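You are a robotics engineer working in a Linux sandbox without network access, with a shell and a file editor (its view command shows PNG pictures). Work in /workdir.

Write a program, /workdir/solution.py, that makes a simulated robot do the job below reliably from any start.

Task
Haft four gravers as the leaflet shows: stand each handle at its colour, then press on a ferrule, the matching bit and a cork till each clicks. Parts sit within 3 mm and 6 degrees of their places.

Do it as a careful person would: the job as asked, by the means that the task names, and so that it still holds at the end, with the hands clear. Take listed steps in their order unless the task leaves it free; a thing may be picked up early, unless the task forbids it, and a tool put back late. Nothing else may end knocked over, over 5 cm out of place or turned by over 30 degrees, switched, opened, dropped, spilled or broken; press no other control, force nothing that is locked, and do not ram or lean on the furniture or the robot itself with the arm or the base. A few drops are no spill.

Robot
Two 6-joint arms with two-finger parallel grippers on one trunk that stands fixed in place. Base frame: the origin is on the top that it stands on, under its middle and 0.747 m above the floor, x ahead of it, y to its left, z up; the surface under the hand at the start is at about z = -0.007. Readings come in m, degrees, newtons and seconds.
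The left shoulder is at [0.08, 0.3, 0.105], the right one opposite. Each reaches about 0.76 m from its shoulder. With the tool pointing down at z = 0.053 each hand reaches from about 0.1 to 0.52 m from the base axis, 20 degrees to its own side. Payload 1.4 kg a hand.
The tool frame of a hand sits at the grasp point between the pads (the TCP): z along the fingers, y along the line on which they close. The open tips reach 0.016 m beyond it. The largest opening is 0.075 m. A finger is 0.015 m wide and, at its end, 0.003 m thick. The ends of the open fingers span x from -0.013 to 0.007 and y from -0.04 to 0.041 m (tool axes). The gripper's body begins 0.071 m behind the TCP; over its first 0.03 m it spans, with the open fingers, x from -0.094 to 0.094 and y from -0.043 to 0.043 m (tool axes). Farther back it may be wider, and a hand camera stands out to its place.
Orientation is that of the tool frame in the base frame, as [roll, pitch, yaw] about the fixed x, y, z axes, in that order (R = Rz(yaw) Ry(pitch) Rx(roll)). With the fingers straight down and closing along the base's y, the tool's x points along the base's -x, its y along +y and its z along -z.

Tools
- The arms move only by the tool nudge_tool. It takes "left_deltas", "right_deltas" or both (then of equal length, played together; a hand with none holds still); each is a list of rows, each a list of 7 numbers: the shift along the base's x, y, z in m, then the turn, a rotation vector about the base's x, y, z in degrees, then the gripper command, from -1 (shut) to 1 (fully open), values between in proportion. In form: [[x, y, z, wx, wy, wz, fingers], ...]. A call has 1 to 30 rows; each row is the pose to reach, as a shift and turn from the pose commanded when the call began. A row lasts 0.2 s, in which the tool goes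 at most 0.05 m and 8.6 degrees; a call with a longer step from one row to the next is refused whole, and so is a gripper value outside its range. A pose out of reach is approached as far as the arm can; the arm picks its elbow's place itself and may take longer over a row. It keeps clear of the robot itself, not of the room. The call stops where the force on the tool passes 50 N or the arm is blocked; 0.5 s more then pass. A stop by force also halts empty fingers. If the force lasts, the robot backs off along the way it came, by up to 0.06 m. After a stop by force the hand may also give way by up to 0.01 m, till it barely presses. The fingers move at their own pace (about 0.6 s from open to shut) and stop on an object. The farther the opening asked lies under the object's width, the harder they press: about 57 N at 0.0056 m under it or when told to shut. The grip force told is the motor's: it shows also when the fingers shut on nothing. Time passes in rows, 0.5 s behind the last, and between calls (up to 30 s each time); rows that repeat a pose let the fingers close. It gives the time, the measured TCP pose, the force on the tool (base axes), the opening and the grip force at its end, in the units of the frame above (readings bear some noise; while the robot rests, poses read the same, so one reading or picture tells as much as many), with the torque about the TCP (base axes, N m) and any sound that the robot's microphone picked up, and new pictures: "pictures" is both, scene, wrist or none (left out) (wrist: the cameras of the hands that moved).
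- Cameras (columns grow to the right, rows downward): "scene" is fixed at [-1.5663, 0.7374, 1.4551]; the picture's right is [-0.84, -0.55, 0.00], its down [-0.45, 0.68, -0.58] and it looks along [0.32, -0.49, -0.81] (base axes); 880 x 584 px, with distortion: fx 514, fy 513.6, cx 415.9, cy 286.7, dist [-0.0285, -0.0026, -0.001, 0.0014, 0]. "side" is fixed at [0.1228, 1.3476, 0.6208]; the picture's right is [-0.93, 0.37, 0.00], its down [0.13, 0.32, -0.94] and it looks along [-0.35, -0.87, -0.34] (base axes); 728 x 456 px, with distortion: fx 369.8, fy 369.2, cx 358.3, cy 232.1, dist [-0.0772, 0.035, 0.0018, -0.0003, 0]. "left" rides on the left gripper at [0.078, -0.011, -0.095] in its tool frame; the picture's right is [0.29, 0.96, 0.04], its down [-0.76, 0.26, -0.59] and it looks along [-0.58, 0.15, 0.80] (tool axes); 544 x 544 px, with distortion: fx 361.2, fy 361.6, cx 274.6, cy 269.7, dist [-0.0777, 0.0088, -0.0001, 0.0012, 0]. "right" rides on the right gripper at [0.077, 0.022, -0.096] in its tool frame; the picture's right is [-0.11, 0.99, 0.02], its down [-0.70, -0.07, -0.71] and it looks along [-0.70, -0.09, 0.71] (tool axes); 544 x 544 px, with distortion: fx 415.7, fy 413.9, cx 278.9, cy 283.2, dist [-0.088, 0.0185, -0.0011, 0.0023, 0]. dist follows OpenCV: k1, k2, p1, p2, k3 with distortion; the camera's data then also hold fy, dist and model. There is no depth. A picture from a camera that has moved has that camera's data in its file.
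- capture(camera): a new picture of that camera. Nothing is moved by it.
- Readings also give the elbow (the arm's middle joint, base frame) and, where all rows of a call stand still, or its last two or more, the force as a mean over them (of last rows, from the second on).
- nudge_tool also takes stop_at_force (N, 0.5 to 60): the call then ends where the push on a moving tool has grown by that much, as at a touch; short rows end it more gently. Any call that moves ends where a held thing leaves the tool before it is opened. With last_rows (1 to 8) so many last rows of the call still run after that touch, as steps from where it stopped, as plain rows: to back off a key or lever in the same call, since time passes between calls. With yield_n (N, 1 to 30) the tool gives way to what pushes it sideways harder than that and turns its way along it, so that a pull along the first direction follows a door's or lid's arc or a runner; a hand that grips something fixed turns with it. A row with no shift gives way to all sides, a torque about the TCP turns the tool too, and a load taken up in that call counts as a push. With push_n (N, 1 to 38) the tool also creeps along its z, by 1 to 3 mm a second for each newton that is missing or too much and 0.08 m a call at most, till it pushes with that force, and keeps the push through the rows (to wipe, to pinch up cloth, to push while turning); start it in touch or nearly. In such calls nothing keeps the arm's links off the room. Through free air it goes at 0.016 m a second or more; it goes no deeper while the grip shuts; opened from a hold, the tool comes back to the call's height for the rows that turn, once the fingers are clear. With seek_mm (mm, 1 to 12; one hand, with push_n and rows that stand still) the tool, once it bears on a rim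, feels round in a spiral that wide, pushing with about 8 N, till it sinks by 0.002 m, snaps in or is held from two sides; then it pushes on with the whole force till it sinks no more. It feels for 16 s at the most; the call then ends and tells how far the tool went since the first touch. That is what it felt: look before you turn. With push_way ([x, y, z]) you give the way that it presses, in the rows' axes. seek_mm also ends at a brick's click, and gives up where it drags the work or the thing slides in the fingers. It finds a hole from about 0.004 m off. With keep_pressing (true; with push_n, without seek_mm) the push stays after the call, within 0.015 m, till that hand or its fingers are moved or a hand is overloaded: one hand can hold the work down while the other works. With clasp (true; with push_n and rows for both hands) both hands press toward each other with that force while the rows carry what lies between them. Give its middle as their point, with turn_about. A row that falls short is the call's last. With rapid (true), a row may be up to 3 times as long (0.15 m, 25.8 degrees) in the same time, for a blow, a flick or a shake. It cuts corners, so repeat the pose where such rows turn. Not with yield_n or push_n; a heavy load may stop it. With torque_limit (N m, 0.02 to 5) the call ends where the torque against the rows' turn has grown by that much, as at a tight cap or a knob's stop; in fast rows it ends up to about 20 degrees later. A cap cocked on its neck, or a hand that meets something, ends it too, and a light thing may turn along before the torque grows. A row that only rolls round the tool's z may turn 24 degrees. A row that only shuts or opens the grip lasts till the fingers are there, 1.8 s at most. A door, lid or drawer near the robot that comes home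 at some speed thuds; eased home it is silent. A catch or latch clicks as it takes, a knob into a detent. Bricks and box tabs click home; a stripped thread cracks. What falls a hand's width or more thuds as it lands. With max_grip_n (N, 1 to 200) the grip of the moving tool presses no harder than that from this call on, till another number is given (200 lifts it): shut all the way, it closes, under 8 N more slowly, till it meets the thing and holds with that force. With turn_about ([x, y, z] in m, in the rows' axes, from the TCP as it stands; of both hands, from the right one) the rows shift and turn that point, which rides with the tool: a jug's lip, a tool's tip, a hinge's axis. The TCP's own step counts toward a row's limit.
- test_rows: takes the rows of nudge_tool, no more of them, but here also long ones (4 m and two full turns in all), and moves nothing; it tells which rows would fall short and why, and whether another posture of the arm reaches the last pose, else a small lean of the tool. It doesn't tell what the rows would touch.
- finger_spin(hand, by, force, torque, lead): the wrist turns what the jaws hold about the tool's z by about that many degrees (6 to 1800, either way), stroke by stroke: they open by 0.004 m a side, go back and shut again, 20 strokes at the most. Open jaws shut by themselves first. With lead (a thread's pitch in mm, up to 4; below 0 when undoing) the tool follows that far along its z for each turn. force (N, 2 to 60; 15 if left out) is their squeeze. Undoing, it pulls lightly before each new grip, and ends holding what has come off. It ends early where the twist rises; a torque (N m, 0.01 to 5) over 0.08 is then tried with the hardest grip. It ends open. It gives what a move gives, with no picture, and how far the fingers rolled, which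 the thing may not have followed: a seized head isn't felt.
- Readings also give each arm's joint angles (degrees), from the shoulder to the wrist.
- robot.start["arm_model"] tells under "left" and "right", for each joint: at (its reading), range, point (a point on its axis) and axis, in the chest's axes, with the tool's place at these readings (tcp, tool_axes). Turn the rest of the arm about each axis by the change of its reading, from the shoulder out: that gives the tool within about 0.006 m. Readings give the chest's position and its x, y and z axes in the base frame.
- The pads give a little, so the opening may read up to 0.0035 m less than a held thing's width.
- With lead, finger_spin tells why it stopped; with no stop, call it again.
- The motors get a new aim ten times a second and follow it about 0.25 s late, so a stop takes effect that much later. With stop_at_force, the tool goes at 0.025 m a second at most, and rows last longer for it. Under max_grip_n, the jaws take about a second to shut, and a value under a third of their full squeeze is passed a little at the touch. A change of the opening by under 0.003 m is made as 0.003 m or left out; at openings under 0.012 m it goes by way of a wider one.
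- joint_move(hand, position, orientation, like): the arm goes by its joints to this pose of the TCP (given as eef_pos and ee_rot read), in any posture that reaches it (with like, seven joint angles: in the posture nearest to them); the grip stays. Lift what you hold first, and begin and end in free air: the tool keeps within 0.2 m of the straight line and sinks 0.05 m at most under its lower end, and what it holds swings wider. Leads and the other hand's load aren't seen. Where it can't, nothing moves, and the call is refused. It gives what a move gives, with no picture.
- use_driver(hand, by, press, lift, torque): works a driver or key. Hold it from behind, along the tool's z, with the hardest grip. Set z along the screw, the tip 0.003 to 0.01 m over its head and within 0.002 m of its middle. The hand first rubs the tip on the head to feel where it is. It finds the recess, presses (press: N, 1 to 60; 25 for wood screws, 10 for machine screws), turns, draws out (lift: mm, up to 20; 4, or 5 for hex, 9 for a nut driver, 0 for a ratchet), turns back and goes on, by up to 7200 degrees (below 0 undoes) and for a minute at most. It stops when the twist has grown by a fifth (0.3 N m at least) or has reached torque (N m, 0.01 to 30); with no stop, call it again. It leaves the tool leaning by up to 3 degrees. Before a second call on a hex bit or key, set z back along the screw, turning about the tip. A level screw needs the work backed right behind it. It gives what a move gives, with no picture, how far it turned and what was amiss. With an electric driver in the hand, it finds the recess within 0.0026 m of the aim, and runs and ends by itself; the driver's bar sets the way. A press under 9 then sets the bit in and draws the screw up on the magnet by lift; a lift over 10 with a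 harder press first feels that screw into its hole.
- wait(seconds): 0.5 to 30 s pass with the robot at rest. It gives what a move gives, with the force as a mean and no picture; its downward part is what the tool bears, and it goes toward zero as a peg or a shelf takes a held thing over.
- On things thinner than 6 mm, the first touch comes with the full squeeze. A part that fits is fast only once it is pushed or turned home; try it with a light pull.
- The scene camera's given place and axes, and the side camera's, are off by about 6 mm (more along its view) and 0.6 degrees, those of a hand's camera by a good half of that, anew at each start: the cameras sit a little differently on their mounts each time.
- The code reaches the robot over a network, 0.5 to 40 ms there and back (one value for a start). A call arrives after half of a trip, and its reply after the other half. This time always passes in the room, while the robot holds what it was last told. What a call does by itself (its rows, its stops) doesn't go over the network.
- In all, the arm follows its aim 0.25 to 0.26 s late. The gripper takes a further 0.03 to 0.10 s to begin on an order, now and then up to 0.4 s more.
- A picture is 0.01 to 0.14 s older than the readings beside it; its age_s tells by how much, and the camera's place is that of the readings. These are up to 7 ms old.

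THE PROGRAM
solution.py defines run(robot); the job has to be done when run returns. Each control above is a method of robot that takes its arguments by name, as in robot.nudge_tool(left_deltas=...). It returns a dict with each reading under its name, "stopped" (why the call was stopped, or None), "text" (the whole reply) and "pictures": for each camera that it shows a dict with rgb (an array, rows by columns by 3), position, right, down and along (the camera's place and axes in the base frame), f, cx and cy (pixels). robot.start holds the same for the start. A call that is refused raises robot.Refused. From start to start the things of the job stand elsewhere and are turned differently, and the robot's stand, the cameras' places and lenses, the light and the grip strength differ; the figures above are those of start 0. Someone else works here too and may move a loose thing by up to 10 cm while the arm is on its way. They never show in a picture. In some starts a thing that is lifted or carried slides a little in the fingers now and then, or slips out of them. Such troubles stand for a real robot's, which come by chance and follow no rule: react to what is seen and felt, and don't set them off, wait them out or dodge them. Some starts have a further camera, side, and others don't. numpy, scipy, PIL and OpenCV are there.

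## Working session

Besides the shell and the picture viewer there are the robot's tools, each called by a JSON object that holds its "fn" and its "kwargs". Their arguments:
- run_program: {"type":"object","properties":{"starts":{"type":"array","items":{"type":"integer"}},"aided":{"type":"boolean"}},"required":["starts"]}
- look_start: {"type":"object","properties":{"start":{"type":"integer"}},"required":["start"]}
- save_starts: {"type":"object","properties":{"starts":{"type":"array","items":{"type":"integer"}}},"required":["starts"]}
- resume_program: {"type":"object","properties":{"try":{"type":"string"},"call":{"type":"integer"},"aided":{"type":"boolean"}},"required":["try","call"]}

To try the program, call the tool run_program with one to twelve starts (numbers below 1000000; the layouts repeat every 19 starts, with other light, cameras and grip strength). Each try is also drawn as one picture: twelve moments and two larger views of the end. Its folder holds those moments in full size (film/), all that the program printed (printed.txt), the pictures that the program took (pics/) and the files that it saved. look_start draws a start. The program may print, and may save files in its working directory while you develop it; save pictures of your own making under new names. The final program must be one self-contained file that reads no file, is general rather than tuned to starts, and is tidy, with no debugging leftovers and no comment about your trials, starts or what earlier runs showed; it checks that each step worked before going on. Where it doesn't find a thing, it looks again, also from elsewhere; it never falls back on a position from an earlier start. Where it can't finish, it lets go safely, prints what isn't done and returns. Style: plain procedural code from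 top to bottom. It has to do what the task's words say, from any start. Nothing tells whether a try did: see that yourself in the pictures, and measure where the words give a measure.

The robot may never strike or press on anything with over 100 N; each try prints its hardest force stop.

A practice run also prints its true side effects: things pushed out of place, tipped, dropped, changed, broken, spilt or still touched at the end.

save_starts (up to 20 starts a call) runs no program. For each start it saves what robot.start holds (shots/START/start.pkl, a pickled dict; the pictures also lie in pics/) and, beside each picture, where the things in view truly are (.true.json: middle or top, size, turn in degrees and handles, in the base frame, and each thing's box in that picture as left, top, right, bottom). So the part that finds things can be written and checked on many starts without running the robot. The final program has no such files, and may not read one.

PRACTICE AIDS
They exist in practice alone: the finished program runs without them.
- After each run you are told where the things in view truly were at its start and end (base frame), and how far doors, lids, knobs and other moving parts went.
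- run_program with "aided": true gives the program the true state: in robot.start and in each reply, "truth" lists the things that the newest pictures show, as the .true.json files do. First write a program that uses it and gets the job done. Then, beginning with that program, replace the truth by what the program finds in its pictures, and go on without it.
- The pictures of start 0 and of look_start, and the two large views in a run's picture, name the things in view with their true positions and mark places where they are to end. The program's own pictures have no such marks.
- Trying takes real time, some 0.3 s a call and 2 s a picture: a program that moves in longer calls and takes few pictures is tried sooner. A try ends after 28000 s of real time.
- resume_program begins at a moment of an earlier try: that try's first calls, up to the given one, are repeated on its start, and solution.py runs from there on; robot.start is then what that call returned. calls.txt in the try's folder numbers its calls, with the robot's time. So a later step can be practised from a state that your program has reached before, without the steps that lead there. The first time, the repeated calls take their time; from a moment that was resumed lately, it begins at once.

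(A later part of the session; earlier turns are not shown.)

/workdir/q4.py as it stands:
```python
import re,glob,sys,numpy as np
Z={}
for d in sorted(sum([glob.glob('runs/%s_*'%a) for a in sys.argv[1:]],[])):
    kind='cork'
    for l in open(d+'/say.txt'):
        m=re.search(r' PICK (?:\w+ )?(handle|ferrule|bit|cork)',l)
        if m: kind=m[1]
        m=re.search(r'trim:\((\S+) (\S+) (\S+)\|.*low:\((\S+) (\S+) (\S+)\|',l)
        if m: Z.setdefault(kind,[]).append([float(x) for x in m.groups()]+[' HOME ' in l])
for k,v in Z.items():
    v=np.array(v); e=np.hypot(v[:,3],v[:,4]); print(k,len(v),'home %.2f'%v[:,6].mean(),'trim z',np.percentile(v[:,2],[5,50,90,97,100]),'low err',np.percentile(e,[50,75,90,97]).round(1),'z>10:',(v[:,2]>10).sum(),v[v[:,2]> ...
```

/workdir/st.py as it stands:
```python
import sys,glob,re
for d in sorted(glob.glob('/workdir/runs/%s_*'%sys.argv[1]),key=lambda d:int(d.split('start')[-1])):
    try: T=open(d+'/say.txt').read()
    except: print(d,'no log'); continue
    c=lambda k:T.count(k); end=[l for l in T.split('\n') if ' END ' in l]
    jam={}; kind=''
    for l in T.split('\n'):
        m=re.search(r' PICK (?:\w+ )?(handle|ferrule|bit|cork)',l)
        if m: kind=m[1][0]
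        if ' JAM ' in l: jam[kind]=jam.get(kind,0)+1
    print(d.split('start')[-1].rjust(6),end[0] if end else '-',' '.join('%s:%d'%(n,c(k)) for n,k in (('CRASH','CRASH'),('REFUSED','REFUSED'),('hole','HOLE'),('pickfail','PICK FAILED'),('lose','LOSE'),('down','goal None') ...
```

{"fn": "run_program", "kwargs": {"starts": [55,57,58,59,60,61,62,63,64,65,66,67]}}

```text
start 55: the program ran to its end; ended at 1017 s after 564 calls; force stops 0; side effects: none; picture: runs/029_start55/film.png
truly, at the start (base frame, m): red banded handle middle [0.331, 0.159, 0.036], turned 126.0 degrees; blue banded handle middle [0.208, 0.126, 0.036], turned -21.0 degrees; green banded handle middle [0.358, 0.212, 0.036], turned -80.0 degrees; yellow banded handle middle [0.254, 0.194, 0.036], turned -80.0 degrees; red banded bit middle [0.427, -0.165, 0.051], turned 69.0 degrees; cork guard middle [0.278, 0.151, 0.01], turned 145.0 degrees; blue banded bit middle [0.271, -0.193, 0.051], turned 120.0 degrees; cork guard middle [0.35, 0.282, -0.001], turned 146.0 degrees; green banded bit middle [0.364, -0.196, 0.048], turned -4.0 degrees; cork guard middle [0.454, -0.002, -0.001], turned -78.0 degrees; yellow banded bit middle [0.323, -0.184, 0.051], turned 153.0 degrees; cork guard middle [0.465, -0.114, -0.001], turned 14.0 degrees; graver leaflet middle [0.616, -0.075, 0.123], turned -80.0 degrees; iron hafting holder middle [0.315, 0.01, 0.015], turned -80.0 degrees; graver parts board middle [0.315, 0.01, 0.007], turned -80.0 degrees; red tape gun middle [0.458, -0.359, -0.238], turned 6.0 degrees
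truly, at the end (base frame, m): red banded handle middle [0.304, 0.088, 0.043], turned 112.0 degrees; blue banded handle middle [0.314, 0.037, 0.043], turned -51.0 degrees; green banded handle middle [0.323, -0.015, 0.043], turned -109.0 degrees; yellow banded handle middle [0.333, -0.067, 0.043], turned -110.0 degrees; red banded bit middle [0.304, 0.088, 0.106], turned 100.0 degrees; cork guard middle [0.324, -0.016, 0.147], turned -180.0 degrees; blue banded bit middle [0.314, 0.037, 0.106], turned 91.0 degrees; green banded bit middle [0.324, -0.016, 0.106], turned 70.0 degrees; cork guard middle [0.314, 0.037, 0.147], turned -166.0 degrees; yellow banded bit middle [0.333, -0.067, 0.106], turned 152.0 degrees; cork guard middle [0.334, -0.067, 0.146], turned -16.0 degrees; label feeder middle [0.264, 0.377, -0.23], turned -80.0 degrees; iron hafting holder middle [0.314, 0.01, 0.015], turned -80.0 degrees; graver parts board middle [0.315, 0.01, 0.007], turned -80.0 degrees; order board middle [0.332, 0.389, -0.273], turned -80.0 degrees
truly, parts that move: brown carton back bottom flap turns from 90 (shut) to 0 (open) degrees: 0 at the start, 0 to 0 on the way, 0 at the end
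All four gravers are hafted.

start 57: the program ran to its end; ended at 1007 s after 584 calls; force stops 0; side effects: none; picture: runs/029_start57/film.png
truly, at the start (base frame, m): red banded handle middle [0.342, 0.188, 0.038], turned -81.0 degrees; blue banded handle middle [0.159, 0.216, 0.027], turned 36.0 degrees; green banded handle middle [0.394, 0.196, 0.038], turned -81.0 degrees; yellow banded handle middle [0.289, 0.18, 0.038], turned -81.0 degrees; red banded bit middle [0.347, -0.202, 0.054], turned -81.0 degrees; cork guard middle [0.362, 0.144, 0.012], turned -168.0 degrees; blue banded bit middle [0.297, -0.231, 0.051], turned 72.0 degrees; cork guard middle [0.422, 0.032, 0.016], turned -81.0 degrees; green banded bit middle [0.442, -0.207, 0.051], turned 108.0 degrees; yellow banded bit middle [0.399, -0.194, 0.054], turned -81.0 degrees; cork guard middle [0.492, -0.125, 0.001], turned -166.0 degrees; graver parts board middle [0.344, -0.007, 0.009], turned -81.0 degrees; iron hafting holder middle [0.344, -0.007, 0.017], turned -81.0 degrees; address label middle [0.28, 0.358, -0.19], turned -81.0 degrees; graver leaflet middle [0.624, -0.035, 0.126], turned -83.0 degrees; teal lamp box middle [0.425, 0.329, -0.235], turned -81.0 degrees
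truly, at the end (base frame, m): red banded handle middle [0.337, 0.073, 0.046], turned -126.0 degrees; blue banded handle middle [0.345, 0.02, 0.046], turned -39.0 degrees; green banded handle middle [0.353, -0.033, 0.046], turned -111.0 degrees; yellow banded handle middle [0.361, -0.085, 0.046], turned -112.0 degrees; brass ferrule middle [0.337, 0.073, 0.074], turned -132.0 degrees; red banded bit middle [0.337, 0.073, 0.109], turned -112.0 degrees; cork guard middle [0.337, 0.073, 0.149], turned 60.0 degrees; brass ferrule middle [0.361, -0.085, 0.074], turned -95.0 degrees; blue banded bit middle [0.345, 0.02, 0.109], turned 86.0 degrees; cork guard middle [0.361, -0.085, 0.149], turned -155.0 degrees; brass ferrule middle [0.345, 0.02, 0.074], turned -95.0 degrees; green banded bit middle [0.353, -0.033, 0.109], turned 139.0 degrees; cork guard middle [0.345, 0.02, 0.149], turned -179.0 degrees; brass ferrule middle [0.353, -0.033, 0.074], turned -66.0 degrees; yellow banded bit middle [0.361, -0.085, 0.109], turned -50.0 degrees; address label middle [0.28, 0.358, -0.19], turned -81.0 degrees
All four gravers are hafted.

start 58: the program ran to its end; ended at 1038 s after 571 calls; force stops 0; side effects: none; picture: runs/029_start58/film.png
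truly, at the start (base frame, m): red banded handle middle [0.295, 0.151, 0.041], turned -77.0 degrees; blue banded handle middle [0.238, 0.072, 0.041], turned 100.0 degrees; green banded handle middle [0.346, 0.163, 0.041], turned -77.0 degrees; yellow banded handle middle [0.244, 0.139, 0.041], turned -77.0 degrees; red banded bit middle [0.328, -0.23, 0.056], turned -77.0 degrees; cork guard middle [0.401, 0.114, 0.005], turned 12.0 degrees; blue banded bit middle [0.43, -0.207, 0.056], turned -77.0 degrees; cork guard middle [0.29, 0.099, 0.016], turned 92.0 degrees; green banded bit middle [0.278, -0.241, 0.056], turned 8.0 degrees; cork guard middle [0.486, -0.264, 0.005], turned -28.0 degrees; yellow banded bit middle [0.383, -0.24, 0.054], turned 74.0 degrees; graver parts board middle [0.312, -0.039, 0.012], turned -77.0 degrees; iron hafting holder middle [0.312, -0.039, 0.02], turned -77.0 degrees; graver leaflet middle [0.569, -0.031, 0.129], turned -77.0 degrees; red tape gun middle [0.445, -0.375, -0.232], turned 5.0 degrees; label feeder middle [0.245, 0.325, -0.224], turned -77.0 degrees
truly, at the end (base frame, m): red banded handle middle [0.299, 0.037, 0.049], turned -123.0 degrees; blue banded handle middle [0.311, -0.013, 0.049], turned 71.0 degrees; green banded handle middle [0.322, -0.064, 0.049], turned -107.0 degrees; yellow banded handle middle [0.333, -0.114, 0.049], turned -92.0 degrees; brass ferrule middle [0.299, 0.037, 0.076], turned -27.0 degrees; red banded bit middle [0.299, 0.037, 0.11], turned -123.0 degrees; cork guard middle [0.311, -0.013, 0.15], turned 94.0 degrees; brass ferrule middle [0.311, -0.013, 0.076], turned -62.0 degrees; blue banded bit middle [0.311, -0.013, 0.11], turned -77.0 degrees; cork guard middle [0.333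, -0.115, 0.151], turned -137.0 degrees; brass ferrule middle [0.322, -0.064, 0.076], turned -77.0 degrees; green banded bit middle [0.322, -0.064, 0.11], turned 52.0 degrees; cork guard middle [0.322, -0.064, 0.15], turned 164.0 degrees; brass ferrule middle [0.333, -0.114, 0.076], turned -77.0 degrees; yellow banded bit middle [0.333, -0.114, 0.111], turned 89.0 degrees; cork guard middle [0.299, 0.037, 0.15], turned 58.0 degrees
truly, parts that move: brown carton back bottom flap turns from 90 (shut) to 0 (open) degrees: 0 at the start, 0 to 0 on the way, 0 at the end; brown carton right bottom flap turns from 90 (shut) to 0 (open) degrees: -0 at the start, -0 to -0 on the way, -0 at the end; brown carton left wall turns from 90 (shut) to 0 (open) degrees: 2 at the start, 2 to 2 on the way, 2 at the end; brown carton left bottom flap turns from 90 (shut) to 0 (open) degrees: 0 at the start, 0 to 0 on the way, 0 at the end
All four gravers are hafted.

start 59: the program ran to its end; ended at 851 s after 504 calls; force stops 0; side effects: none; picture: runs/029_start59/film.png
truly, at the start (base frame, m): red banded handle middle [0.344, 0.122, 0.04], turned 41.0 degrees; blue banded handle middle [0.199, 0.195, 0.04], turned -86.0 degrees; green banded handle middle [0.351, 0.206, 0.04], turned -86.0 degrees; yellow banded handle middle [0.25, 0.199, 0.04], turned -86.0 degrees; brass ferrule middle [0.209, 0.087, 0.013], turned -86.0 degrees; red banded bit middle [0.276, -0.17, 0.054], turned 13.0 degrees; cork guard middle [0.284, 0.159, 0.015], turned 116.0 degrees; brass ferrule middle [0.213, 0.036, 0.013], turned -86.0 degrees; blue banded bit middle [0.33, -0.19, 0.052], turned -46.0 degrees; cork guard middle [0.192, 0.137, 0.015], turned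 113.0 degrees; brass ferrule middle [0.216, -0.014, 0.013], turned -86.0 degrees; green banded bit middle [0.225, -0.174, 0.054], turned 34.0 degrees; cork guard middle [0.369, -0.004, 0.018], turned -86.0 degrees; brass ferrule middle [0.22, -0.065, 0.013], turned -86.0 degrees; yellow banded bit middle [0.378, -0.163, 0.054], turned 137.0 degrees; iron hafting holder middle [0.288, 0.016, 0.019], turned -86.0 degrees
truly, at the end (base frame, m): red banded handle middle [0.287, 0.093, 0.047], turned 27.0 degrees; blue banded handle middle [0.292, 0.042, 0.047], turned -148.0 degrees; green banded handle middle [0.295, -0.009, 0.047], turned -116.0 degrees; yellow banded handle middle [0.298, -0.059, 0.047], turned -116.0 degrees; brass ferrule middle [0.292, 0.042, 0.074], turned -56.0 degrees; red banded bit middle [0.287, 0.093, 0.107], turned -19.0 degrees; cork guard middle [0.292, 0.042, 0.146], turned -173.0 degrees; brass ferrule middle [0.287, 0.093, 0.074], turned -56.0 degrees; blue banded bit middle [0.292, 0.042, 0.107], turned -1.0 degrees; cork guard middle [0.287, 0.093, 0.146], turned 77.0 degrees; brass ferrule middle [0.298, -0.059, 0.074], turned -55.0 degrees; green banded bit middle [0.295, -0.009, 0.107], turned 20.0 degrees; cork guard middle [0.298, -0.059, 0.146], turned -101.0 degrees; brass ferrule middle [0.295, -0.009, 0.074], turned -40.0 degrees; yellow banded bit middle [0.298, -0.059, 0.107], turned 107.0 degrees; cork guard middle [0.295, -0.009, 0.146], turned 164.0 degrees
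All four gravers are hafted.

start 60: the program ran to its end; ended at 944 s after 527 calls; force stops 0; side effects: none; picture: runs/029_start60/film.png
truly, at the start (base frame, m): red banded handle middle [0.273, 0.117, 0.04], turned -87.0 degrees; blue banded handle middle [0.168, 0.111, 0.04], turned -87.0 degrees; green banded handle middle [0.355, 0.079, 0.04], turned 19.0 degrees; yellow banded handle middle [0.22, 0.114, 0.04], turned -87.0 degrees; brass ferrule middle [0.143, 0.041, 0.012], turned 172.0 degrees; red banded bit middle [0.242, -0.266, 0.055], turned -32.0 degrees; cork guard middle [0.334, 0.009, 0.018], turned -87.0 degrees; blue banded bit middle [0.347, -0.26, 0.055], turned -87.0 degrees; brass ferrule middle [0.183, -0.105, 0.012], turned -87.0 degrees; green banded bit middle [0.295, -0.263, 0.055], turned -35.0 degrees; brass ferrule middle [0.186, -0.157, 0.012], turned -87.0 degrees; yellow banded bit middle [0.167, -0.268, 0.053], turned 159.0 degrees; cork guard middle [0.364, -0.066, 0.015], turned -179.0 degrees; graver parts board middle [0.257, -0.074, 0.011], turned -87.0 degrees; iron hafting holder middle [0.257, -0.074, 0.019], turned -87.0 degrees; graver leaflet middle [0.532, -0.045, 0.128], turned -90.0 degrees
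truly, at the end (base frame, m): red banded handle middle [0.257, 0.004, 0.048], turned -101.0 degrees; blue banded handle middle [0.261, -0.048, 0.048], turned -131.0 degrees; green banded handle middle [0.264, -0.099, 0.048], turned -12.0 degrees; yellow banded handle middle [0.266, -0.152, 0.048], turned -101.0 degrees; brass ferrule middle [0.257, 0.004, 0.075], turned -173.0 degrees; red banded bit middle [0.258, 0.005, 0.11], turned 31.0 degrees; brass ferrule middle [0.261, -0.048, 0.075], turned -72.0 degrees; blue banded bit middle [0.261, -0.048, 0.11], turned 4.0 degrees; cork guard middle [0.264, -0.1, 0.15], turned -65.0 degrees; brass ferrule middle [0.264, -0.099, 0.075], turned -43.0 degrees; green banded bit middle [0.264, -0.099, 0.11], turned -4.0 degrees; cork guard middle [0.258, 0.005, 0.15], turned -148.0 degrees; brass ferrule middle [0.266, -0.152, 0.075], turned -56.0 degrees; yellow banded bit middle [0.266, -0.152, 0.11], turned -138.0 degrees; cork guard middle [0.261, -0.048, 0.15], turned 151.0 degrees; graver parts board middle [0.257, -0.074, 0.011], turned -87.0 degrees
All four gravers are hafted.

start 61: the program ran to its end; ended at 990 s after 546 calls; force stops 0; side effects: none; picture: runs/029_start61/film.png
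truly, at the start (base frame, m): red banded handle middle [0.242, 0.2, 0.038], turned 156.0 degrees; blue banded handle middle [0.348, 0.2, 0.038], turned -101.0 degrees; green banded handle middle [0.459, 0.343, 0.007], turned 154.0 degrees; yellow banded handle middle [0.299, 0.249, 0.038], turned -101.0 degrees; brass ferrule middle [0.23, 0.151, 0.01], turned -101.0 degrees; red banded bit middle [0.278, -0.148, 0.052], turned 1.0 degrees; cork guard middle [0.382, 0.121, 0.016], turned -101.0 degrees; blue banded bit middle [0.328, -0.139, 0.053], turned -101.0 degrees; cork guard middle [0.371, 0.07, 0.016], turned -101.0 degrees; brass ferrule middle [0.21, 0.05, 0.01], turned -101.0 degrees; green banded bit middle [0.176, -0.109, 0.053], turned -156.0 degrees; brass ferrule middle [0.2, -0.001, 0.01], turned -101.0 degrees; yellow banded bit middle [0.226, -0.119, 0.053], turned -89.0 degrees; graver leaflet middle [0.542, -0.095, 0.126], turned -101.0 degrees; iron hafting holder middle [0.288, 0.06, 0.017], turned -101.0 degrees; graver parts board middle [0.288, 0.06, 0.009], turned -101.0 degrees
truly, at the end (base frame, m): red banded handle middle [0.308, 0.136, 0.045], turned 156.0 degrees; blue banded handle middle [0.298, 0.085, 0.045], turned -131.0 degrees; green banded handle middle [0.287, 0.034, 0.045], turned 71.0 degrees; yellow banded handle middle [0.277, -0.016, 0.045], turned -146.0 degrees; red banded bit middle [0.308, 0.136, 0.106], turned 107.0 degrees; cork guard middle [0.308, 0.136, 0.146], turned -116.0 degrees; blue banded bit middle [0.298, 0.085, 0.106], turned -71.0 degrees; cork guard middle [0.298, 0.085, 0.146], turned -56.0 degrees; green banded bit middle [0.288, 0.034, 0.106], turned -157.0 degrees; cork guard middle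 [0.278, -0.016, 0.146], turned -74.0 degrees; yellow banded bit middle [0.278, -0.016, 0.106], turned -74.0 degrees; cork guard middle [0.289, 0.034, 0.146], turned -159.0 degrees; iron hafting holder middle [0.288, 0.06, 0.017], turned -101.0 degrees; graver parts board middle [0.288, 0.06, 0.009], turned -101.0 degrees; graver leaflet middle [0.542, -0.095, 0.126], turned -101.0 degrees; label feeder middle [0.376, 0.42, -0.227], turned -101.0 degrees
All four gravers are hafted.

start 62: the program ran to its end; ended at 983 s after 570 calls; force stops 0; side effects: none; picture: runs/029_start62/film.png
truly, at the start (base frame, m): red banded handle middle [0.361, 0.185, 0.035], turned -96.0 degrees; blue banded handle middle [0.258, 0.195, 0.035], turned -96.0 degrees; green banded handle middle [0.386, 0.127, 0.035], turned 59.0 degrees; yellow banded handle middle [0.31, 0.19, 0.035], turned -96.0 degrees; red banded bit middle [0.272, -0.185, 0.05], turned -141.0 degrees; blue banded bit middle [0.375, -0.196, 0.05], turned 153.0 degrees; green banded bit middle [0.22, -0.18, 0.05], turned -27.0 degrees; cork guard middle [0.361, -0.259, -0.002], turned -37.0 degrees; yellow banded bit middle [0.323, -0.209, 0.049], turned -30.0 degrees; cork guard middle [0.427, -0.233, -0.002], turned -87.0 degrees; graver parts board middle [0.316, 0.0, 0.006], turned -96.0 degrees; iron hafting holder middle [0.316, 0.0, 0.014], turned -96.0 degrees; label feeder middle [0.37, 0.366, -0.23], turned -96.0 degrees; graver leaflet middle [0.59, 0.002, 0.123], turned -90.0 degrees; red bell box middle [0.488, 0.404, -0.23], turned -96.0 degrees; order board middle [0.439, 0.359, -0.274], turned -96.0 degrees
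truly, at the end (base frame, m): red banded handle middle [0.329, 0.076, 0.042], turned -126.0 degrees; blue banded handle middle [0.324, 0.025, 0.042], turned -125.0 degrees; green banded handle middle [0.319, -0.027, 0.042], turned 30.0 degrees; yellow banded handle middle [0.314, -0.079, 0.042], turned -126.0 degrees; brass ferrule middle [0.329, 0.076, 0.069], turned -164.0 degrees; red banded bit middle [0.329, 0.076, 0.103], turned -175.0 degrees; cork guard middle [0.329, 0.076, 0.143], turned -96.0 degrees; brass ferrule middle [0.324, 0.025, 0.069], turned -65.0 degrees; blue banded bit middle [0.324, 0.025, 0.103], turned 150.0 degrees; cork guard middle [0.324, 0.025, 0.143], turned -65.0 degrees; brass ferrule middle [0.319, -0.027, 0.069], turned -64.0 degrees; green banded bit middle [0.319, -0.027, 0.103], turned -58.0 degrees; cork guard middle [0.314, -0.077, 0.143], turned 163.0 degrees; brass ferrule middle [0.314, -0.079, 0.069], turned -80.0 degrees; yellow banded bit middle [0.314, -0.078, 0.103], turned 58.0 degrees; cork guard middle [0.319, -0.027, 0.143], turned 163.0 degrees
All four gravers are hafted.

start 63: the program ran to its end; ended at 1327 s after 711 calls; force stops 0; side effects: none; picture: runs/029_start63/film.png
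truly, at the start (base frame, m): red banded handle middle [0.288, 0.12, 0.039], turned -84.0 degrees; blue banded handle middle [0.253, 0.067, 0.039], turned 13.0 degrees; green banded handle middle [0.364, 0.091, 0.039], turned 159.0 degrees; yellow banded handle middle [0.19, 0.067, 0.039], turned -136.0 degrees; red banded bit middle [0.33, -0.261, 0.054], turned 107.0 degrees; blue banded bit middle [0.277, -0.267, 0.054], turned -98.0 degrees; cork guard middle [0.361, -0.038, 0.017], turned -84.0 degrees; green banded bit middle [0.382, -0.255, 0.054], turned 137.0 degrees; cork guard middle [0.424, -0.154, 0.002], turned -38.0 degrees; yellow banded bit middle [0.225, -0.272, 0.054], turned -128.0 degrees; graver leaflet middle [0.552, -0.088, 0.126], turned -82.0 degrees; graver parts board middle [0.283, -0.073, 0.009], turned -84.0 degrees; iron hafting holder middle [0.283, -0.073, 0.018], turned -84.0 degrees; address label middle [0.232, 0.293, -0.189], turned -84.0 degrees; red bell box middle [0.366, 0.358, -0.227], turned -84.0 degrees; label feeder middle [0.258, 0.296, -0.227], turned -84.0 degrees
truly, at the end (base frame, m): red banded handle middle [0.28, 0.007, 0.046], turned -99.0 degrees; blue banded handle middle [0.285, -0.046, 0.046], turned 81.0 degrees; green banded handle middle [0.291, -0.098, 0.046], turned 128.0 degrees; yellow banded handle middle [0.297, -0.15, 0.046], turned 177.0 degrees; red banded bit middle [0.279, 0.006, 0.108], turned 167.0 degrees; cork guard middle [0.29, -0.098, 0.149], turned -158.0 degrees; brass ferrule middle [0.28, 0.007, 0.074], turned 88.0 degrees; blue banded bit middle [0.285, -0.046, 0.109], turned -55.0 degrees; cork guard middle [0.296, -0.15, 0.149], turned -158.0 degrees; brass ferrule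 middle [0.291, -0.098, 0.074], turned -116.0 degrees; green banded bit middle [0.291, -0.098, 0.109], turned -179.0 degrees; cork guard middle [0.285, -0.046, 0.149], turned 163.0 degrees; brass ferrule middle [0.297, -0.15, 0.074], turned -129.0 degrees; yellow banded bit middle [0.296, -0.15, 0.109], turned -82.0 degrees; cork guard middle [0.279, 0.006, 0.149], turned -113.0 degrees; graver parts board middle [0.283, -0.073, 0.009], turned -84.0 degrees
All four gravers are hafted.

start 64: the program ran to its end; ended at 1063 s after 622 calls; force stops 0; side effects: none; picture: runs/029_start64/film.png
truly, at the start (base frame, m): red banded handle middle [0.298, 0.14, 0.039], turned -76.0 degrees; blue banded handle middle [0.228, 0.083, 0.039], turned 9.0 degrees; green banded handle middle [0.349, 0.153, 0.039], turned -76.0 degrees; yellow banded handle middle [0.247, 0.127, 0.039], turned -76.0 degrees; red banded bit middle [0.342, -0.24, 0.054], turned -76.0 degrees; cork guard middle [0.378, 0.114, 0.013], turned 173.0 degrees; blue banded bit middle [0.443, -0.215, 0.054], turned -38.0 degrees; cork guard middle [0.332, 0.097, 0.013], turned -122.0 degrees; green banded bit middle [0.291, -0.253, 0.054], turned -137.0 degrees; cork guard middle [0.479, -0.177, 0.002], turned -155.0 degrees; yellow banded bit middle [0.392, -0.228, 0.054], turned 15.0 degrees; cork guard middle [0.471, -0.015, 0.002], turned 109.0 degrees; graver parts board middle [0.32, -0.05, 0.01], turned -76.0 degrees; iron hafting holder middle [0.32, -0.05, 0.018], turned -76.0 degrees; graver leaflet middle [0.594, 0.027, 0.127], turned -74.0 degrees; red bell box middle [0.342, 0.389, -0.226], turned -76.0 degrees
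truly, at the end (base frame, m): red banded handle middle [0.305, 0.027, 0.046], turned -120.0 degrees; blue banded handle middle [0.319, -0.024, 0.046], turned 9.0 degrees; green banded handle middle [0.332, -0.074, 0.046], turned -106.0 degrees; yellow banded handle middle [0.344, -0.124, 0.046], turned -90.0 degrees; brass ferrule middle [0.305, 0.027, 0.074], turned -30.0 degrees; red banded bit middle [0.305, 0.027, 0.108], turned 0.0 degrees; cork guard middle [0.305, 0.027, 0.148], turned -179.0 degrees; brass ferrule middle [0.319, -0.024, 0.074], turned -60.0 degrees; blue banded bit middle [0.319, -0.024, 0.108], turned -7.0 degrees; cork guard middle [0.345, -0.125, 0.148], turned -116.0 degrees; brass ferrule middle [0.344, -0.124, 0.074], turned -17.0 degrees; green banded bit middle [0.331, -0.075, 0.108], turned -108.0 degrees; cork guard middle [0.331, -0.075, 0.148], turned 166.0 degrees; yellow banded bit middle [0.344, -0.125, 0.108], turned 105.0 degrees; cork guard middle [0.319, -0.024, 0.148], turned -163.0 degrees; graver parts board middle [0.32, -0.05, 0.01], turned -76.0 degrees
All four gravers are hafted.

start 65: the program ran to its end; ended at 1182 s after 624 calls; force stops 0; side effects: none; picture: runs/029_start65/film.png
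truly, at the start (base frame, m): red banded handle middle [0.356, 0.17, 0.042], turned -90.0 degrees; blue banded handle middle [0.2, 0.143, 0.031], turned -67.0 degrees; green banded handle middle [0.407, 0.17, 0.042], turned -90.0 degrees; yellow banded handle middle [0.305, 0.17, 0.042], turned -90.0 degrees; brass ferrule middle [0.257, 0.091, 0.015], turned 6.0 degrees; red banded bit middle [0.408, -0.201, 0.057], turned 35.0 degrees; cork guard middle [0.415, 0.132, 0.018], turned 88.0 degrees; blue banded bit middle [0.255, -0.201, 0.057], turned -137.0 degrees; cork guard middle [0.391, 0.1, 0.018], turned 178.0 degrees; green banded bit middle [0.357, -0.201, 0.057], turned -160.0 degrees; cork guard middle [0.458, -0.044, 0.006], turned 84.0 degrees; brass ferrule middle [0.257, -0.092, 0.015], turned -90.0 degrees; yellow banded bit middle [0.306, -0.201, 0.057], turned 169.0 degrees; cork guard middle [0.471, -0.208, 0.006], turned 139.0 degrees; graver parts board middle [0.331, -0.016, 0.014], turned -90.0 degrees; iron hafting holder middle [0.331, -0.016, 0.022], turned -90.0 degrees
truly, at the end (base frame, m): red banded handle middle [0.336, 0.061, 0.049], turned -121.0 degrees; blue banded handle middle [0.335, 0.01, 0.049], turned -112.0 degrees; green banded handle middle [0.337, -0.041, 0.049], turned -120.0 degrees; yellow banded handle middle [0.336, -0.092, 0.049], turned -117.0 degrees; red banded bit middle [0.336, 0.061, 0.11], turned -59.0 degrees; cork guard middle [0.336, -0.041, 0.149], turned 149.0 degrees; blue banded bit middle [0.335, 0.01, 0.11], turned -168.0 degrees; cork guard middle [0.336, 0.061, 0.149], turned 120.0 degrees; brass ferrule middle [0.336, -0.092, 0.076], turned -116.0 degrees; green banded bit middle [0.336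, -0.041, 0.11], turned -172.0 degrees; cork guard middle [0.336, -0.092, 0.149], turned 165.0 degrees; brass ferrule middle [0.337, -0.041, 0.076], turned -76.0 degrees; yellow banded bit middle [0.336, -0.092, 0.11], turned -67.0 degrees; cork guard middle [0.335, 0.01, 0.149], turned 180.0 degrees; graver parts board middle [0.331, -0.016, 0.014], turned -90.0 degrees; iron hafting holder middle [0.331, -0.015, 0.022], turned -90.0 degrees
All four gravers are hafted.

start 66: the program ran to its end; ended at 1088 s after 638 calls; force stops 0; side effects: none; picture: runs/029_start66/film.png
truly, at the start (base frame, m): red banded handle middle [0.295, 0.251, 0.045], turned -86.0 degrees; green banded handle middle [0.349, 0.256, 0.045], turned -86.0 degrees; yellow banded handle middle [0.24, 0.247, 0.045], turned -86.0 degrees; red banded bit middle [0.193, -0.163, 0.058], turned -66.0 degrees; cork guard middle [0.37, 0.201, 0.018], turned 87.0 degrees; blue banded bit middle [0.27, -0.151, 0.061], turned -4.0 degrees; cork guard middle [0.332, 0.184, 0.018], turned -177.0 degrees; green banded bit middle [0.38, -0.142, 0.061], turned -54.0 degrees; yellow banded bit middle [0.325, -0.147, 0.061], turned -86.0 degrees; cork guard middle [0.416, -0.217, 0.007], turned -133.0 degrees; iron hafting holder middle [0.283, 0.05, 0.023], turned -86.0 degrees; graver leaflet middle [0.57, 0.046, 0.131], turned -87.0 degrees; graver parts board middle [0.283, 0.05, 0.015], turned -86.0 degrees; label feeder middle [0.27, 0.42, -0.222], turned -86.0 degrees; red bell box middle [0.38, 0.479, -0.222], turned -86.0 degrees; purple incense box middle [0.469, 0.436, -0.242], turned -86.0 degrees
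truly, at the end (base frame, m): red banded handle middle [0.281, 0.133, 0.053], turned -115.0 degrees; blue banded handle middle [0.286, 0.078, 0.053], turned -120.0 degrees; green banded handle middle [0.29, 0.024, 0.053], turned -115.0 degrees; yellow banded handle middle [0.294, -0.032, 0.053], turned -146.0 degrees; brass ferrule middle [0.286, 0.078, 0.082], turned -68.0 degrees; red banded bit middle [0.281, 0.133, 0.118], turned 11.0 degrees; cork guard middle [0.286, 0.078, 0.16], turned -150.0 degrees; brass ferrule middle [0.281, 0.133, 0.082], turned -56.0 degrees; blue banded bit middle [0.286, 0.078, 0.118], turned 27.0 degrees; cork guard middle [0.281, 0.133, 0.16], turned 175.0 degrees; brass ferrule middle [0.29, 0.024, 0.082], turned -71.0 degrees; green banded bit middle [0.29, 0.023, 0.118], turned -18.0 degrees; cork guard middle [0.29, 0.023, 0.16], turned -149.0 degrees; yellow banded bit middle [0.294, -0.032, 0.118], turned -41.0 degrees; cork guard middle [0.294, -0.032, 0.16], turned -74.0 degrees; iron hafting holder middle [0.283, 0.05, 0.023], turned -86.0 degrees
All four gravers are hafted.

start 67: the program ran to its end; ended at 1167 s after 595 calls; force stops 0; side effects: none; picture: runs/029_start67/film.png
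truly, at the start (base frame, m): red banded handle middle [0.327, 0.147, 0.042], turned -92.0 degrees; blue banded handle middle [0.221, 0.151, 0.042], turned -92.0 degrees; green banded handle middle [0.372, 0.114, 0.042], turned 64.0 degrees; yellow banded handle middle [0.274, 0.149, 0.042], turned -92.0 degrees; red banded bit middle [0.26, -0.235, 0.057], turned -92.0 degrees; blue banded bit middle [0.313, -0.237, 0.057], turned 24.0 degrees; cork guard middle [0.309, 0.09, 0.017], turned 100.0 degrees; green banded bit middle [0.207, -0.233, 0.057], turned -92.0 degrees; cork guard middle [0.42, -0.146, 0.008], turned -17.0 degrees; yellow banded bit middle [0.365, -0.239, 0.057], turned -46.0 degrees; cork guard middle [0.395, -0.245, 0.017], turned 95.0 degrees; graver parts board middle [0.293, -0.044, 0.013], turned -92.0 degrees; iron hafting holder middle [0.293, -0.044, 0.021], turned -92.0 degrees; graver leaflet middle [0.574, -0.04, 0.13], turned -89.0 degrees; address label middle [0.297, 0.326, -0.186], turned -92.0 degrees; label feeder middle [0.323, 0.325, -0.224], turned -92.0 degrees
truly, at the end (base frame, m): red banded handle middle [0.301, 0.034, 0.05], turned -109.0 degrees; blue banded handle middle [0.3, -0.018, 0.05], turned -166.0 degrees; green banded handle middle [0.297, -0.071, 0.05], turned 34.0 degrees; yellow banded handle middle [0.295, -0.123, 0.05], turned -122.0 degrees; red banded bit middle [0.301, 0.034, 0.112], turned -122.0 degrees; cork guard middle [0.297, -0.071, 0.153], turned 179.0 degrees; blue banded bit middle [0.3, -0.018, 0.112], turned 25.0 degrees; cork guard middle [0.301, 0.034, 0.153], turned 75.0 degrees; green banded bit middle [0.297, -0.071, 0.112], turned -48.0 degrees; cork guard middle [0.295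, -0.124, 0.153], turned 165.0 degrees; yellow banded bit middle [0.295, -0.124, 0.112], turned -15.0 degrees; cork guard middle [0.3, -0.018, 0.153], turned -158.0 degrees; address label middle [0.297, 0.326, -0.186], turned -92.0 degrees; graver parts board middle [0.293, -0.044, 0.013], turned -92.0 degrees; iron hafting holder middle [0.293, -0.044, 0.021], turned -92.0 degrees; label feeder middle [0.323, 0.325, -0.224], turned -92.0 degrees
truly, parts that move: brown carton left bottom flap turns from 90 (shut) to 0 (open) degrees: 0 at the start, 0 to 0 on the way, 0 at the end; brown carton back bottom flap turns from 90 (shut) to 0 (open) degrees: 0 at the start, 0 to 0 on the way, 0 at the end
All four gravers are hafted.
```

```bash
cd /workdir; cp -r src bak/src_i; python st.py 029; python q4.py 029; python q3.py 029; for d in runs/029_*; do echo -n "$(grep -c 'heard: snap' $d/say.txt) "; done
```

```text
    55 564 END 1017.0 [4, 4, 4, 4] cpu 130 hole:1 pickfail:1 lose:3 down:2 jam {'f': 1}
    57 584 END 1006.8 [4, 4, 4, 4] cpu 111 hole:1 pickfail:1 lose:1 jam {'f': 8}
    58 571 END 1038.3 [4, 4, 4, 4] cpu 125 hole:4 lose:2 down:2 early:2 jam {'f': 1, 'b': 2}
    59 504 END 850.5 [4, 4, 4, 4] cpu 79 hole:1 jam {}
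    60 527 END 943.6 [4, 4, 4, 4] cpu 111 hole:3 pickfail:1 lose:2 down:1 jam {'f': 1}
    61 546 END 989.8 [4, 4, 4, 4] cpu 115 hole:1 lose:3 down:2 jam {'f': 1, 'c': 1}
    62 570 END 983.0 [4, 4, 4, 4] cpu 92 hole:2 lose:2 jam {'f': 5}
    63 711 END 1326.6 [4, 4, 4, 4] cpu 171 hole:1 pickfail:1 lose:6 down:4 jam {'h': 1, 'f': 4}
    64 622 END 1062.5 [4, 4, 4, 4] cpu 109 hole:1 jam {'h': 1, 'f': 10}
    65 624 END 1182.2 [4, 4, 4, 4] cpu 172 hole:2 pickfail:2 lose:5 down:1 thud:2 slip:2 stop:2 noplan:1 hlost:2 jam {'f': 1, 'b': 1}
    66 638 END 1088.2 [4, 4, 4, 4] cpu 106 hole:2 lose:1 down:1 jam {'f': 7, 'b': 1}
    67 595 END 1167.2 [4, 4, 4, 4] cpu 194 hole:3 lose:2 down:1 jam {'f': 3}
handle 51 home 0.96 trim z [3.35 5.5  7.2  8.4  8.7 ] low err [0.4 0.6 0.9 1.5] z>10: 0 0.0
ferrule 90 home 0.53 trim z [3.945 5.5   6.91  8.6   9.9  ] low err [0.5 0.7 0.9 1.1] z>10: 0 0.0
bit 52 home 0.92 trim z [3.285 5.45  6.8   7.594 8.9  ] low err [0.6 0.7 1.3 1.5] z>10: 0 0.0
cork 49 home 0.98 trim z [2.6   4.8   6.4   6.912 7.2  ] low err [0.6 0.8 1.  1.8] z>10: 0 0.0
ferrule 48 force [14. 22. 26. 26.] tilt [0.7 1.2 1.4 1.7 2.1 2.3] tilt at 1N [1.1 1.4 1.8 1.8]
   yaw 0 15 43 tilt 1.2 max 2.3 force 20.0
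   yaw 15 30 5 tilt 1.4 max 2.0 force 20.4
bit 48 force [ 3. 10. 18. 26.] tilt [0.3 1.2 1.6 1.9 2.7 3.1] tilt at 1N [1.  1.5 2.1 3.5]
   yaw 0 15 30 tilt 1.0 max 2.0 force 11.3
   yaw 15 30 5 tilt 1.2 max 1.8 force 13.4
   yaw 30 45 4 tilt 1.4 max 2.0 force 10.0
   yaw 45 90 9 tilt 1.8 max 3.1 force 8.2
cork 48 force [ 1.   3.  11.2 22. ] tilt [1.1 1.9 2.4 2.8 3.1 3.3] tilt at 1N [2.  2.7 3.5 4.8]
   yaw 0 15 9 tilt 1.4 max 2.6 force 7.3
   yaw 30 45 2 tilt 1.8 max 2.2 force 2.0
   yaw 45 90 37 tilt 2.1 max 3.3 force 4.7
12 12 12 12 12 12 12 12 12 12 12 12 
```

View /workdir/runs/029_start55/film.png

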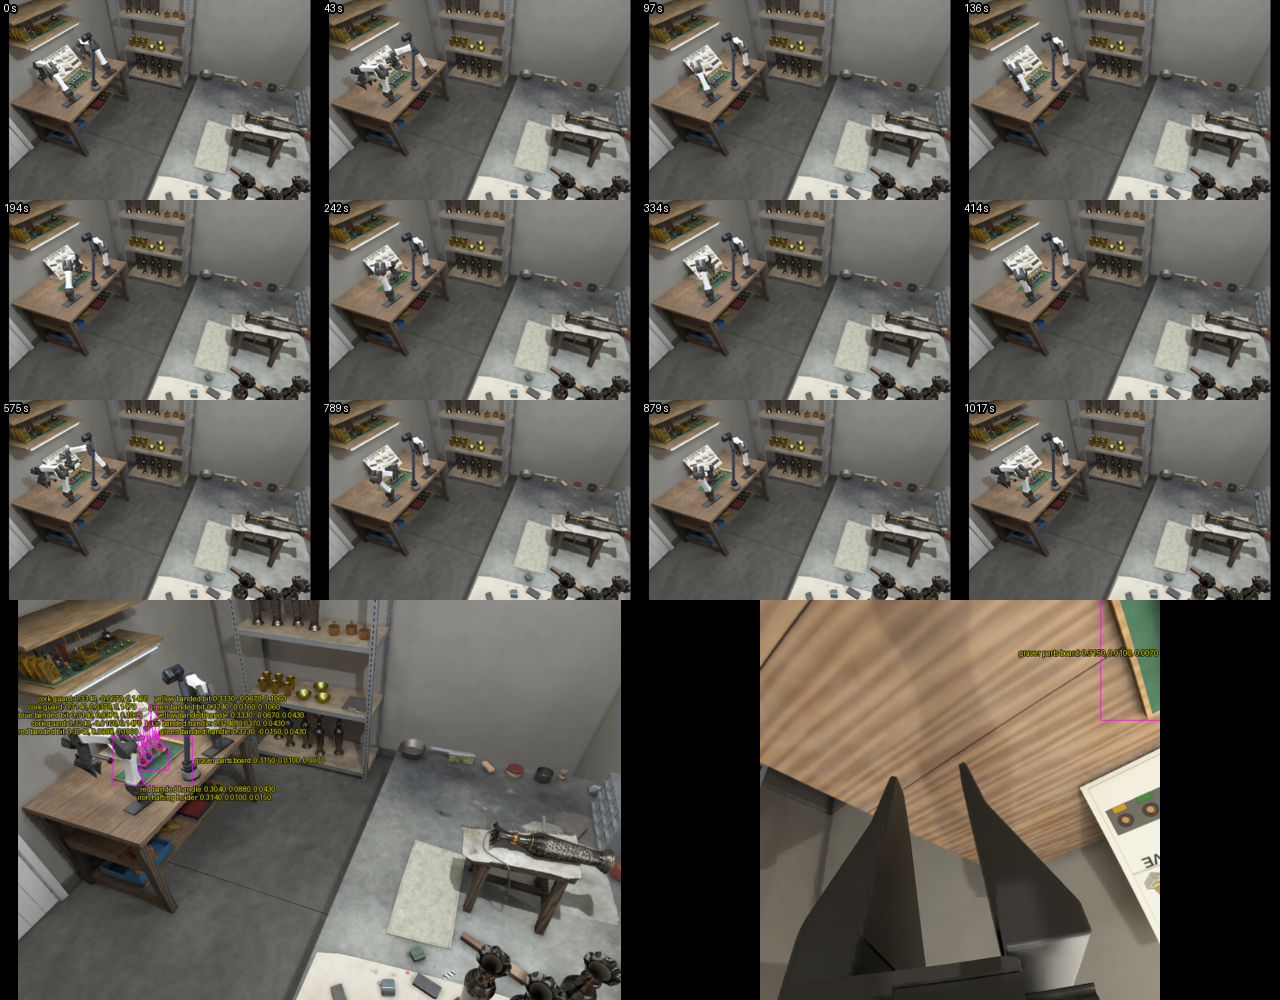

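```bash
cd /workdir && grep -E "PICK|JAM|LOSE|goal|stopped|END|HOLDER LOST|NO PLAN|SEARCH|found" runs/029_start65/say.txt | awk '$1>20' | cut -c1-170 | tail -70; cat > m5.py <<'E'
import sys,glob,cv2,numpy as np
ims=[]
for d in sorted(glob.glob('runs/%s_*'%sys.argv[1]),key=lambda d:int(d.split('start')[-1])):
    f=sorted(glob.glob(d+'/pics/*.png'),key=lambda f:int(f.split('/')[-1].split('_')[0]))[-1]
    im=cv2.resize(cv2.imread(f),(400,400),interpolation=cv2.INTER_AREA); cv2.putText(im,d.split('start')[-1],(5,25),0,.9,(255,0,255),2); ims.append(im)
while len(ims)%4: ims.append(ims[0]*0)
cv2.imwrite('v/m.png',np.vstack([np.hstack(ims[k:k+4]) for k in range(0,len(ims),4)]))
E
python m5.py 029
```

```text
30   found cork [ 59 116   9] [393.  99.  18.] [ 1. -0.  0.] 1.1
30   found cork [ 85 148   8] [418. 131.  18.] [ 0.1 -1.  -0. ] 0.4
30   found cork [128 -29  -4] [460. -46.   6.] [-0.  -1.  -0.1] 1.4
30   found cork [ 139 -193   -3] [ 471. -211.    6.] [ 0.8 -0.7 -0. ] 1.6
30 SEARCH [] True
30 PICK red handle [ 25 186  33] left cost 0.9 phi 12 z(-16,12) y0.0 [28.4 10.6] t 57.8 plan 11s
39  goal 0 cost 0.4 phi 11 z(-46,11) y-0.0
53 PICK green handle [ 77 186  33] left cost 1.0 phi 12 z(-16,13) y-0.0 [28.4 10.6] t 122.6 plan 2s
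61  goal 2 cost 0.4 phi 11 z(-44,11) y0.0
82 PICK blue handle [-131  159   22] left cost 1.1 phi 12 z(-45,12) y-0.0 [28.4 10.6] t 164.8 plan 1s
90  goal 1 cost 0.5 phi 10 z(-91,10) y-0.0
107 PICK yellow handle [-26 186  33] left cost 1.2 phi 24 z(-30,24) y-0.0 [28.4 10.6] t 203.4 plan 0s
116  goal 3 cost 0.5 phi 22 z(-59,22) y0.0
133 PICK ferrule [-75  26   6] left cost 3.4 phi 12 z(-74,12) y-0.0 [17.7  7.2] t 244.2 plan 3s
142  goal 0 cost 1.6 phi 11 z(-45,11) y0.0
168 PICK ferrule [-74 107   5] left cost 3.5 phi 12 z(-75,12) y0.0 [17.7  7.2] t 296.5 plan 2s
176  goal 1 cost 1.9 phi 11 z(-45,11) y-0.0
199 PICK ferrule [-74 -77   6] left cost 4.1 phi 12 z(-59,12) y0.0 [17.7  7.2] t 345.0 plan 1s
207  goal 2 cost 2.4 phi 12 z(-45,12) y-0.0
228 PICK ferrule [-74 -26   5] left cost 4.4 phi 24 z(-60,24) y0.0 [17.7  6.2] t 391.0 plan 1s
238  goal 3 cost 2.6 phi 23 z(-90,23) y-0.0
250  JAM tilt [ 0.4 -0.4] trim:(-0.4 -0.0 3.0|-1) low:(-0.8 0.2 0.1|1) 1:(-0.7 0.2 -0.2|3) 0:(-0.7 0.2 -0.1|0)
270 PICK blue bit [ -77 -186   47] left cost 2.6 phi 36 z(-75,36) y-0.0 [ 8.5 19.2] t 453.9 plan 4s
279  goal 1 cost 2.1 phi 35 z(-105,35) y0.0
300 PICK yellow bit [ -26 -186   47] left cost 2.8 phi 36 z(-60,36) y-0.0 [11.1 16.3] t 500.9 plan 2s
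313  goal 3 cost 2.3 phi 36 z(0,36) y-0.0
336 SEARCH [] False
338   look l b 242/245 res [-0.2  0.4 -0.2] H [-0. -0.  0.] HOLDER LOST
340    !! ['heard: thud', 'stopped in row 21 (left hand): the held thing left the tool; the commanded pose is now the measured one']
340 LOSE yellow bit [-21 191 143]
343   look l b 271/271 res [-0.3  0.2 -0. ] H [-0.  0. -0.] HOLDER LOST
343   found yellow bit [-11 173   5] [323. 156.  15.] [-0.1  1.   0. ] 
343 PICK green bit [  26 -186   47] right cost 1.1 phi 24 z(15,24) y-0.0 [ 8.9 20.2] t 585.0 plan 2s
356  goal 2 cost 0.9 phi 23 z(1,23) y-0.0
373  JAM tilt [0.2 0.1] trim:(1.5 1.4 5.1|0) low:(2.1 2.0 -0.4|1) 1:(2.8 2.4 -0.6|4) 0:(2.8 2.4 -0.5|1)
386 PICK red bit [  77 -186   47] right cost 1.4 phi 24 z(15,24) y-0.0 [ 8.9 20.2] t 654.0 plan 1s
393  goal 0 cost 1.1 phi 22 z(45,22) y-0.0
394    !! ['heard: thud', 'stopped in row 11 (right hand): the held thing left the tool; the commanded pose is now the measured one']
394 LOSE red bit [ 43  20 165]
395 SEARCH ['red bit'] True
405   found red bit [ 148 -129   -8] [ 480. -147.    2.] [-0.7 -0.7 -0.1] 
405 PICK yellow bit [-11 173   5] left cost 12.1 phi -72 z(-83,16) y-0.0 [ 8.5 12. ] t 710.6 plan 5s
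414  goal 3 cost 5.7 phi -72 z(16,72) y-0.0
437 NO PLAN [('red bit', array([ 148, -129,   -8]))]
437 LOSE red bit [ 148 -129   -8]
437 SEARCH ['red bit'] True
443   found red bit [ 166 -109   -6] [ 499. -127.    3.] [ 0.7  0.7 -0. ] 
443 PICK red bit [ 166 -109   -6] right cost 12.8 phi 120 z(45,29) y0.0 [11.1  8.6] t 812.4 plan 6s
445 LOSE cork [128 -29  -4]
445  PICK FAILED 0.023 
445 SEARCH ['cork'] True
449   found cork [141 -30  -1] [474. -48.   9.] [0.1 1.  0. ] 0.0
449 PICK red bit [ 166 -109   -6] right cost 14.4 phi 120 z(45,29) y0.0 [11.1  8.6] t 835.5 plan 5s
457  goal None cost 12.0 phi 135 z(91,20) y-0.0
465 LOSE red bit [-70 -48  19]
466 SEARCH ['red bit'] True
470   found red bit [-70 -77   6] [262. -94.  15.] [-0. -1. -0.] 
470 PICK red bit [-70 -77   6] right cost 8.7 phi -72 z(88,20) y-0.0 [ 8.5 12. ] t 890.2 plan 7s
478  goal 0 cost 5.8 phi -73 z(-16,73) y0.0
501 PICK cork [141 -28  -1] right cost 5.1 phi -60 z(86,30) y-0.0 [15.7 14.4] t 961.6 plan 2s
504  PICK FAILED 0.028 
504 PICK cork [141 -34  -1] right cost 6.6 phi -60 z(84,30) y-0.0 [15.7 14.4] t 973.1 plan 2s
514  goal 3 cost 4.4 phi -60 z(90,60) y0.0
531 PICK cork [ 86 149   8] right cost 7.1 phi -48 z(96,43) y-0.0 [15.7  7.7] t 1015.9 plan 1s
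545  goal 2 cost 5.5 phi -49 z(-16,49) y0.0
559 PICK cork [ 139 -193   -3] right cost 7.4 phi 84 z(139,7) y-0.0 [15.7 13.9] t 1065.2 plan 1s
570  goal 1 cost 6.0 phi 83 z(-0,83) y0.0
589 PICK cork [ 59 116   9] left cost 7.7 phi 84 z(-109,16) y0.0 [15.7 13.9] t 1124.2 plan 1s
601  goal 0 cost 5.4 phi 80 z(-89,80) y-0.0
624 END 1182.2 [4, 4, 4, 4] cpu 172
```

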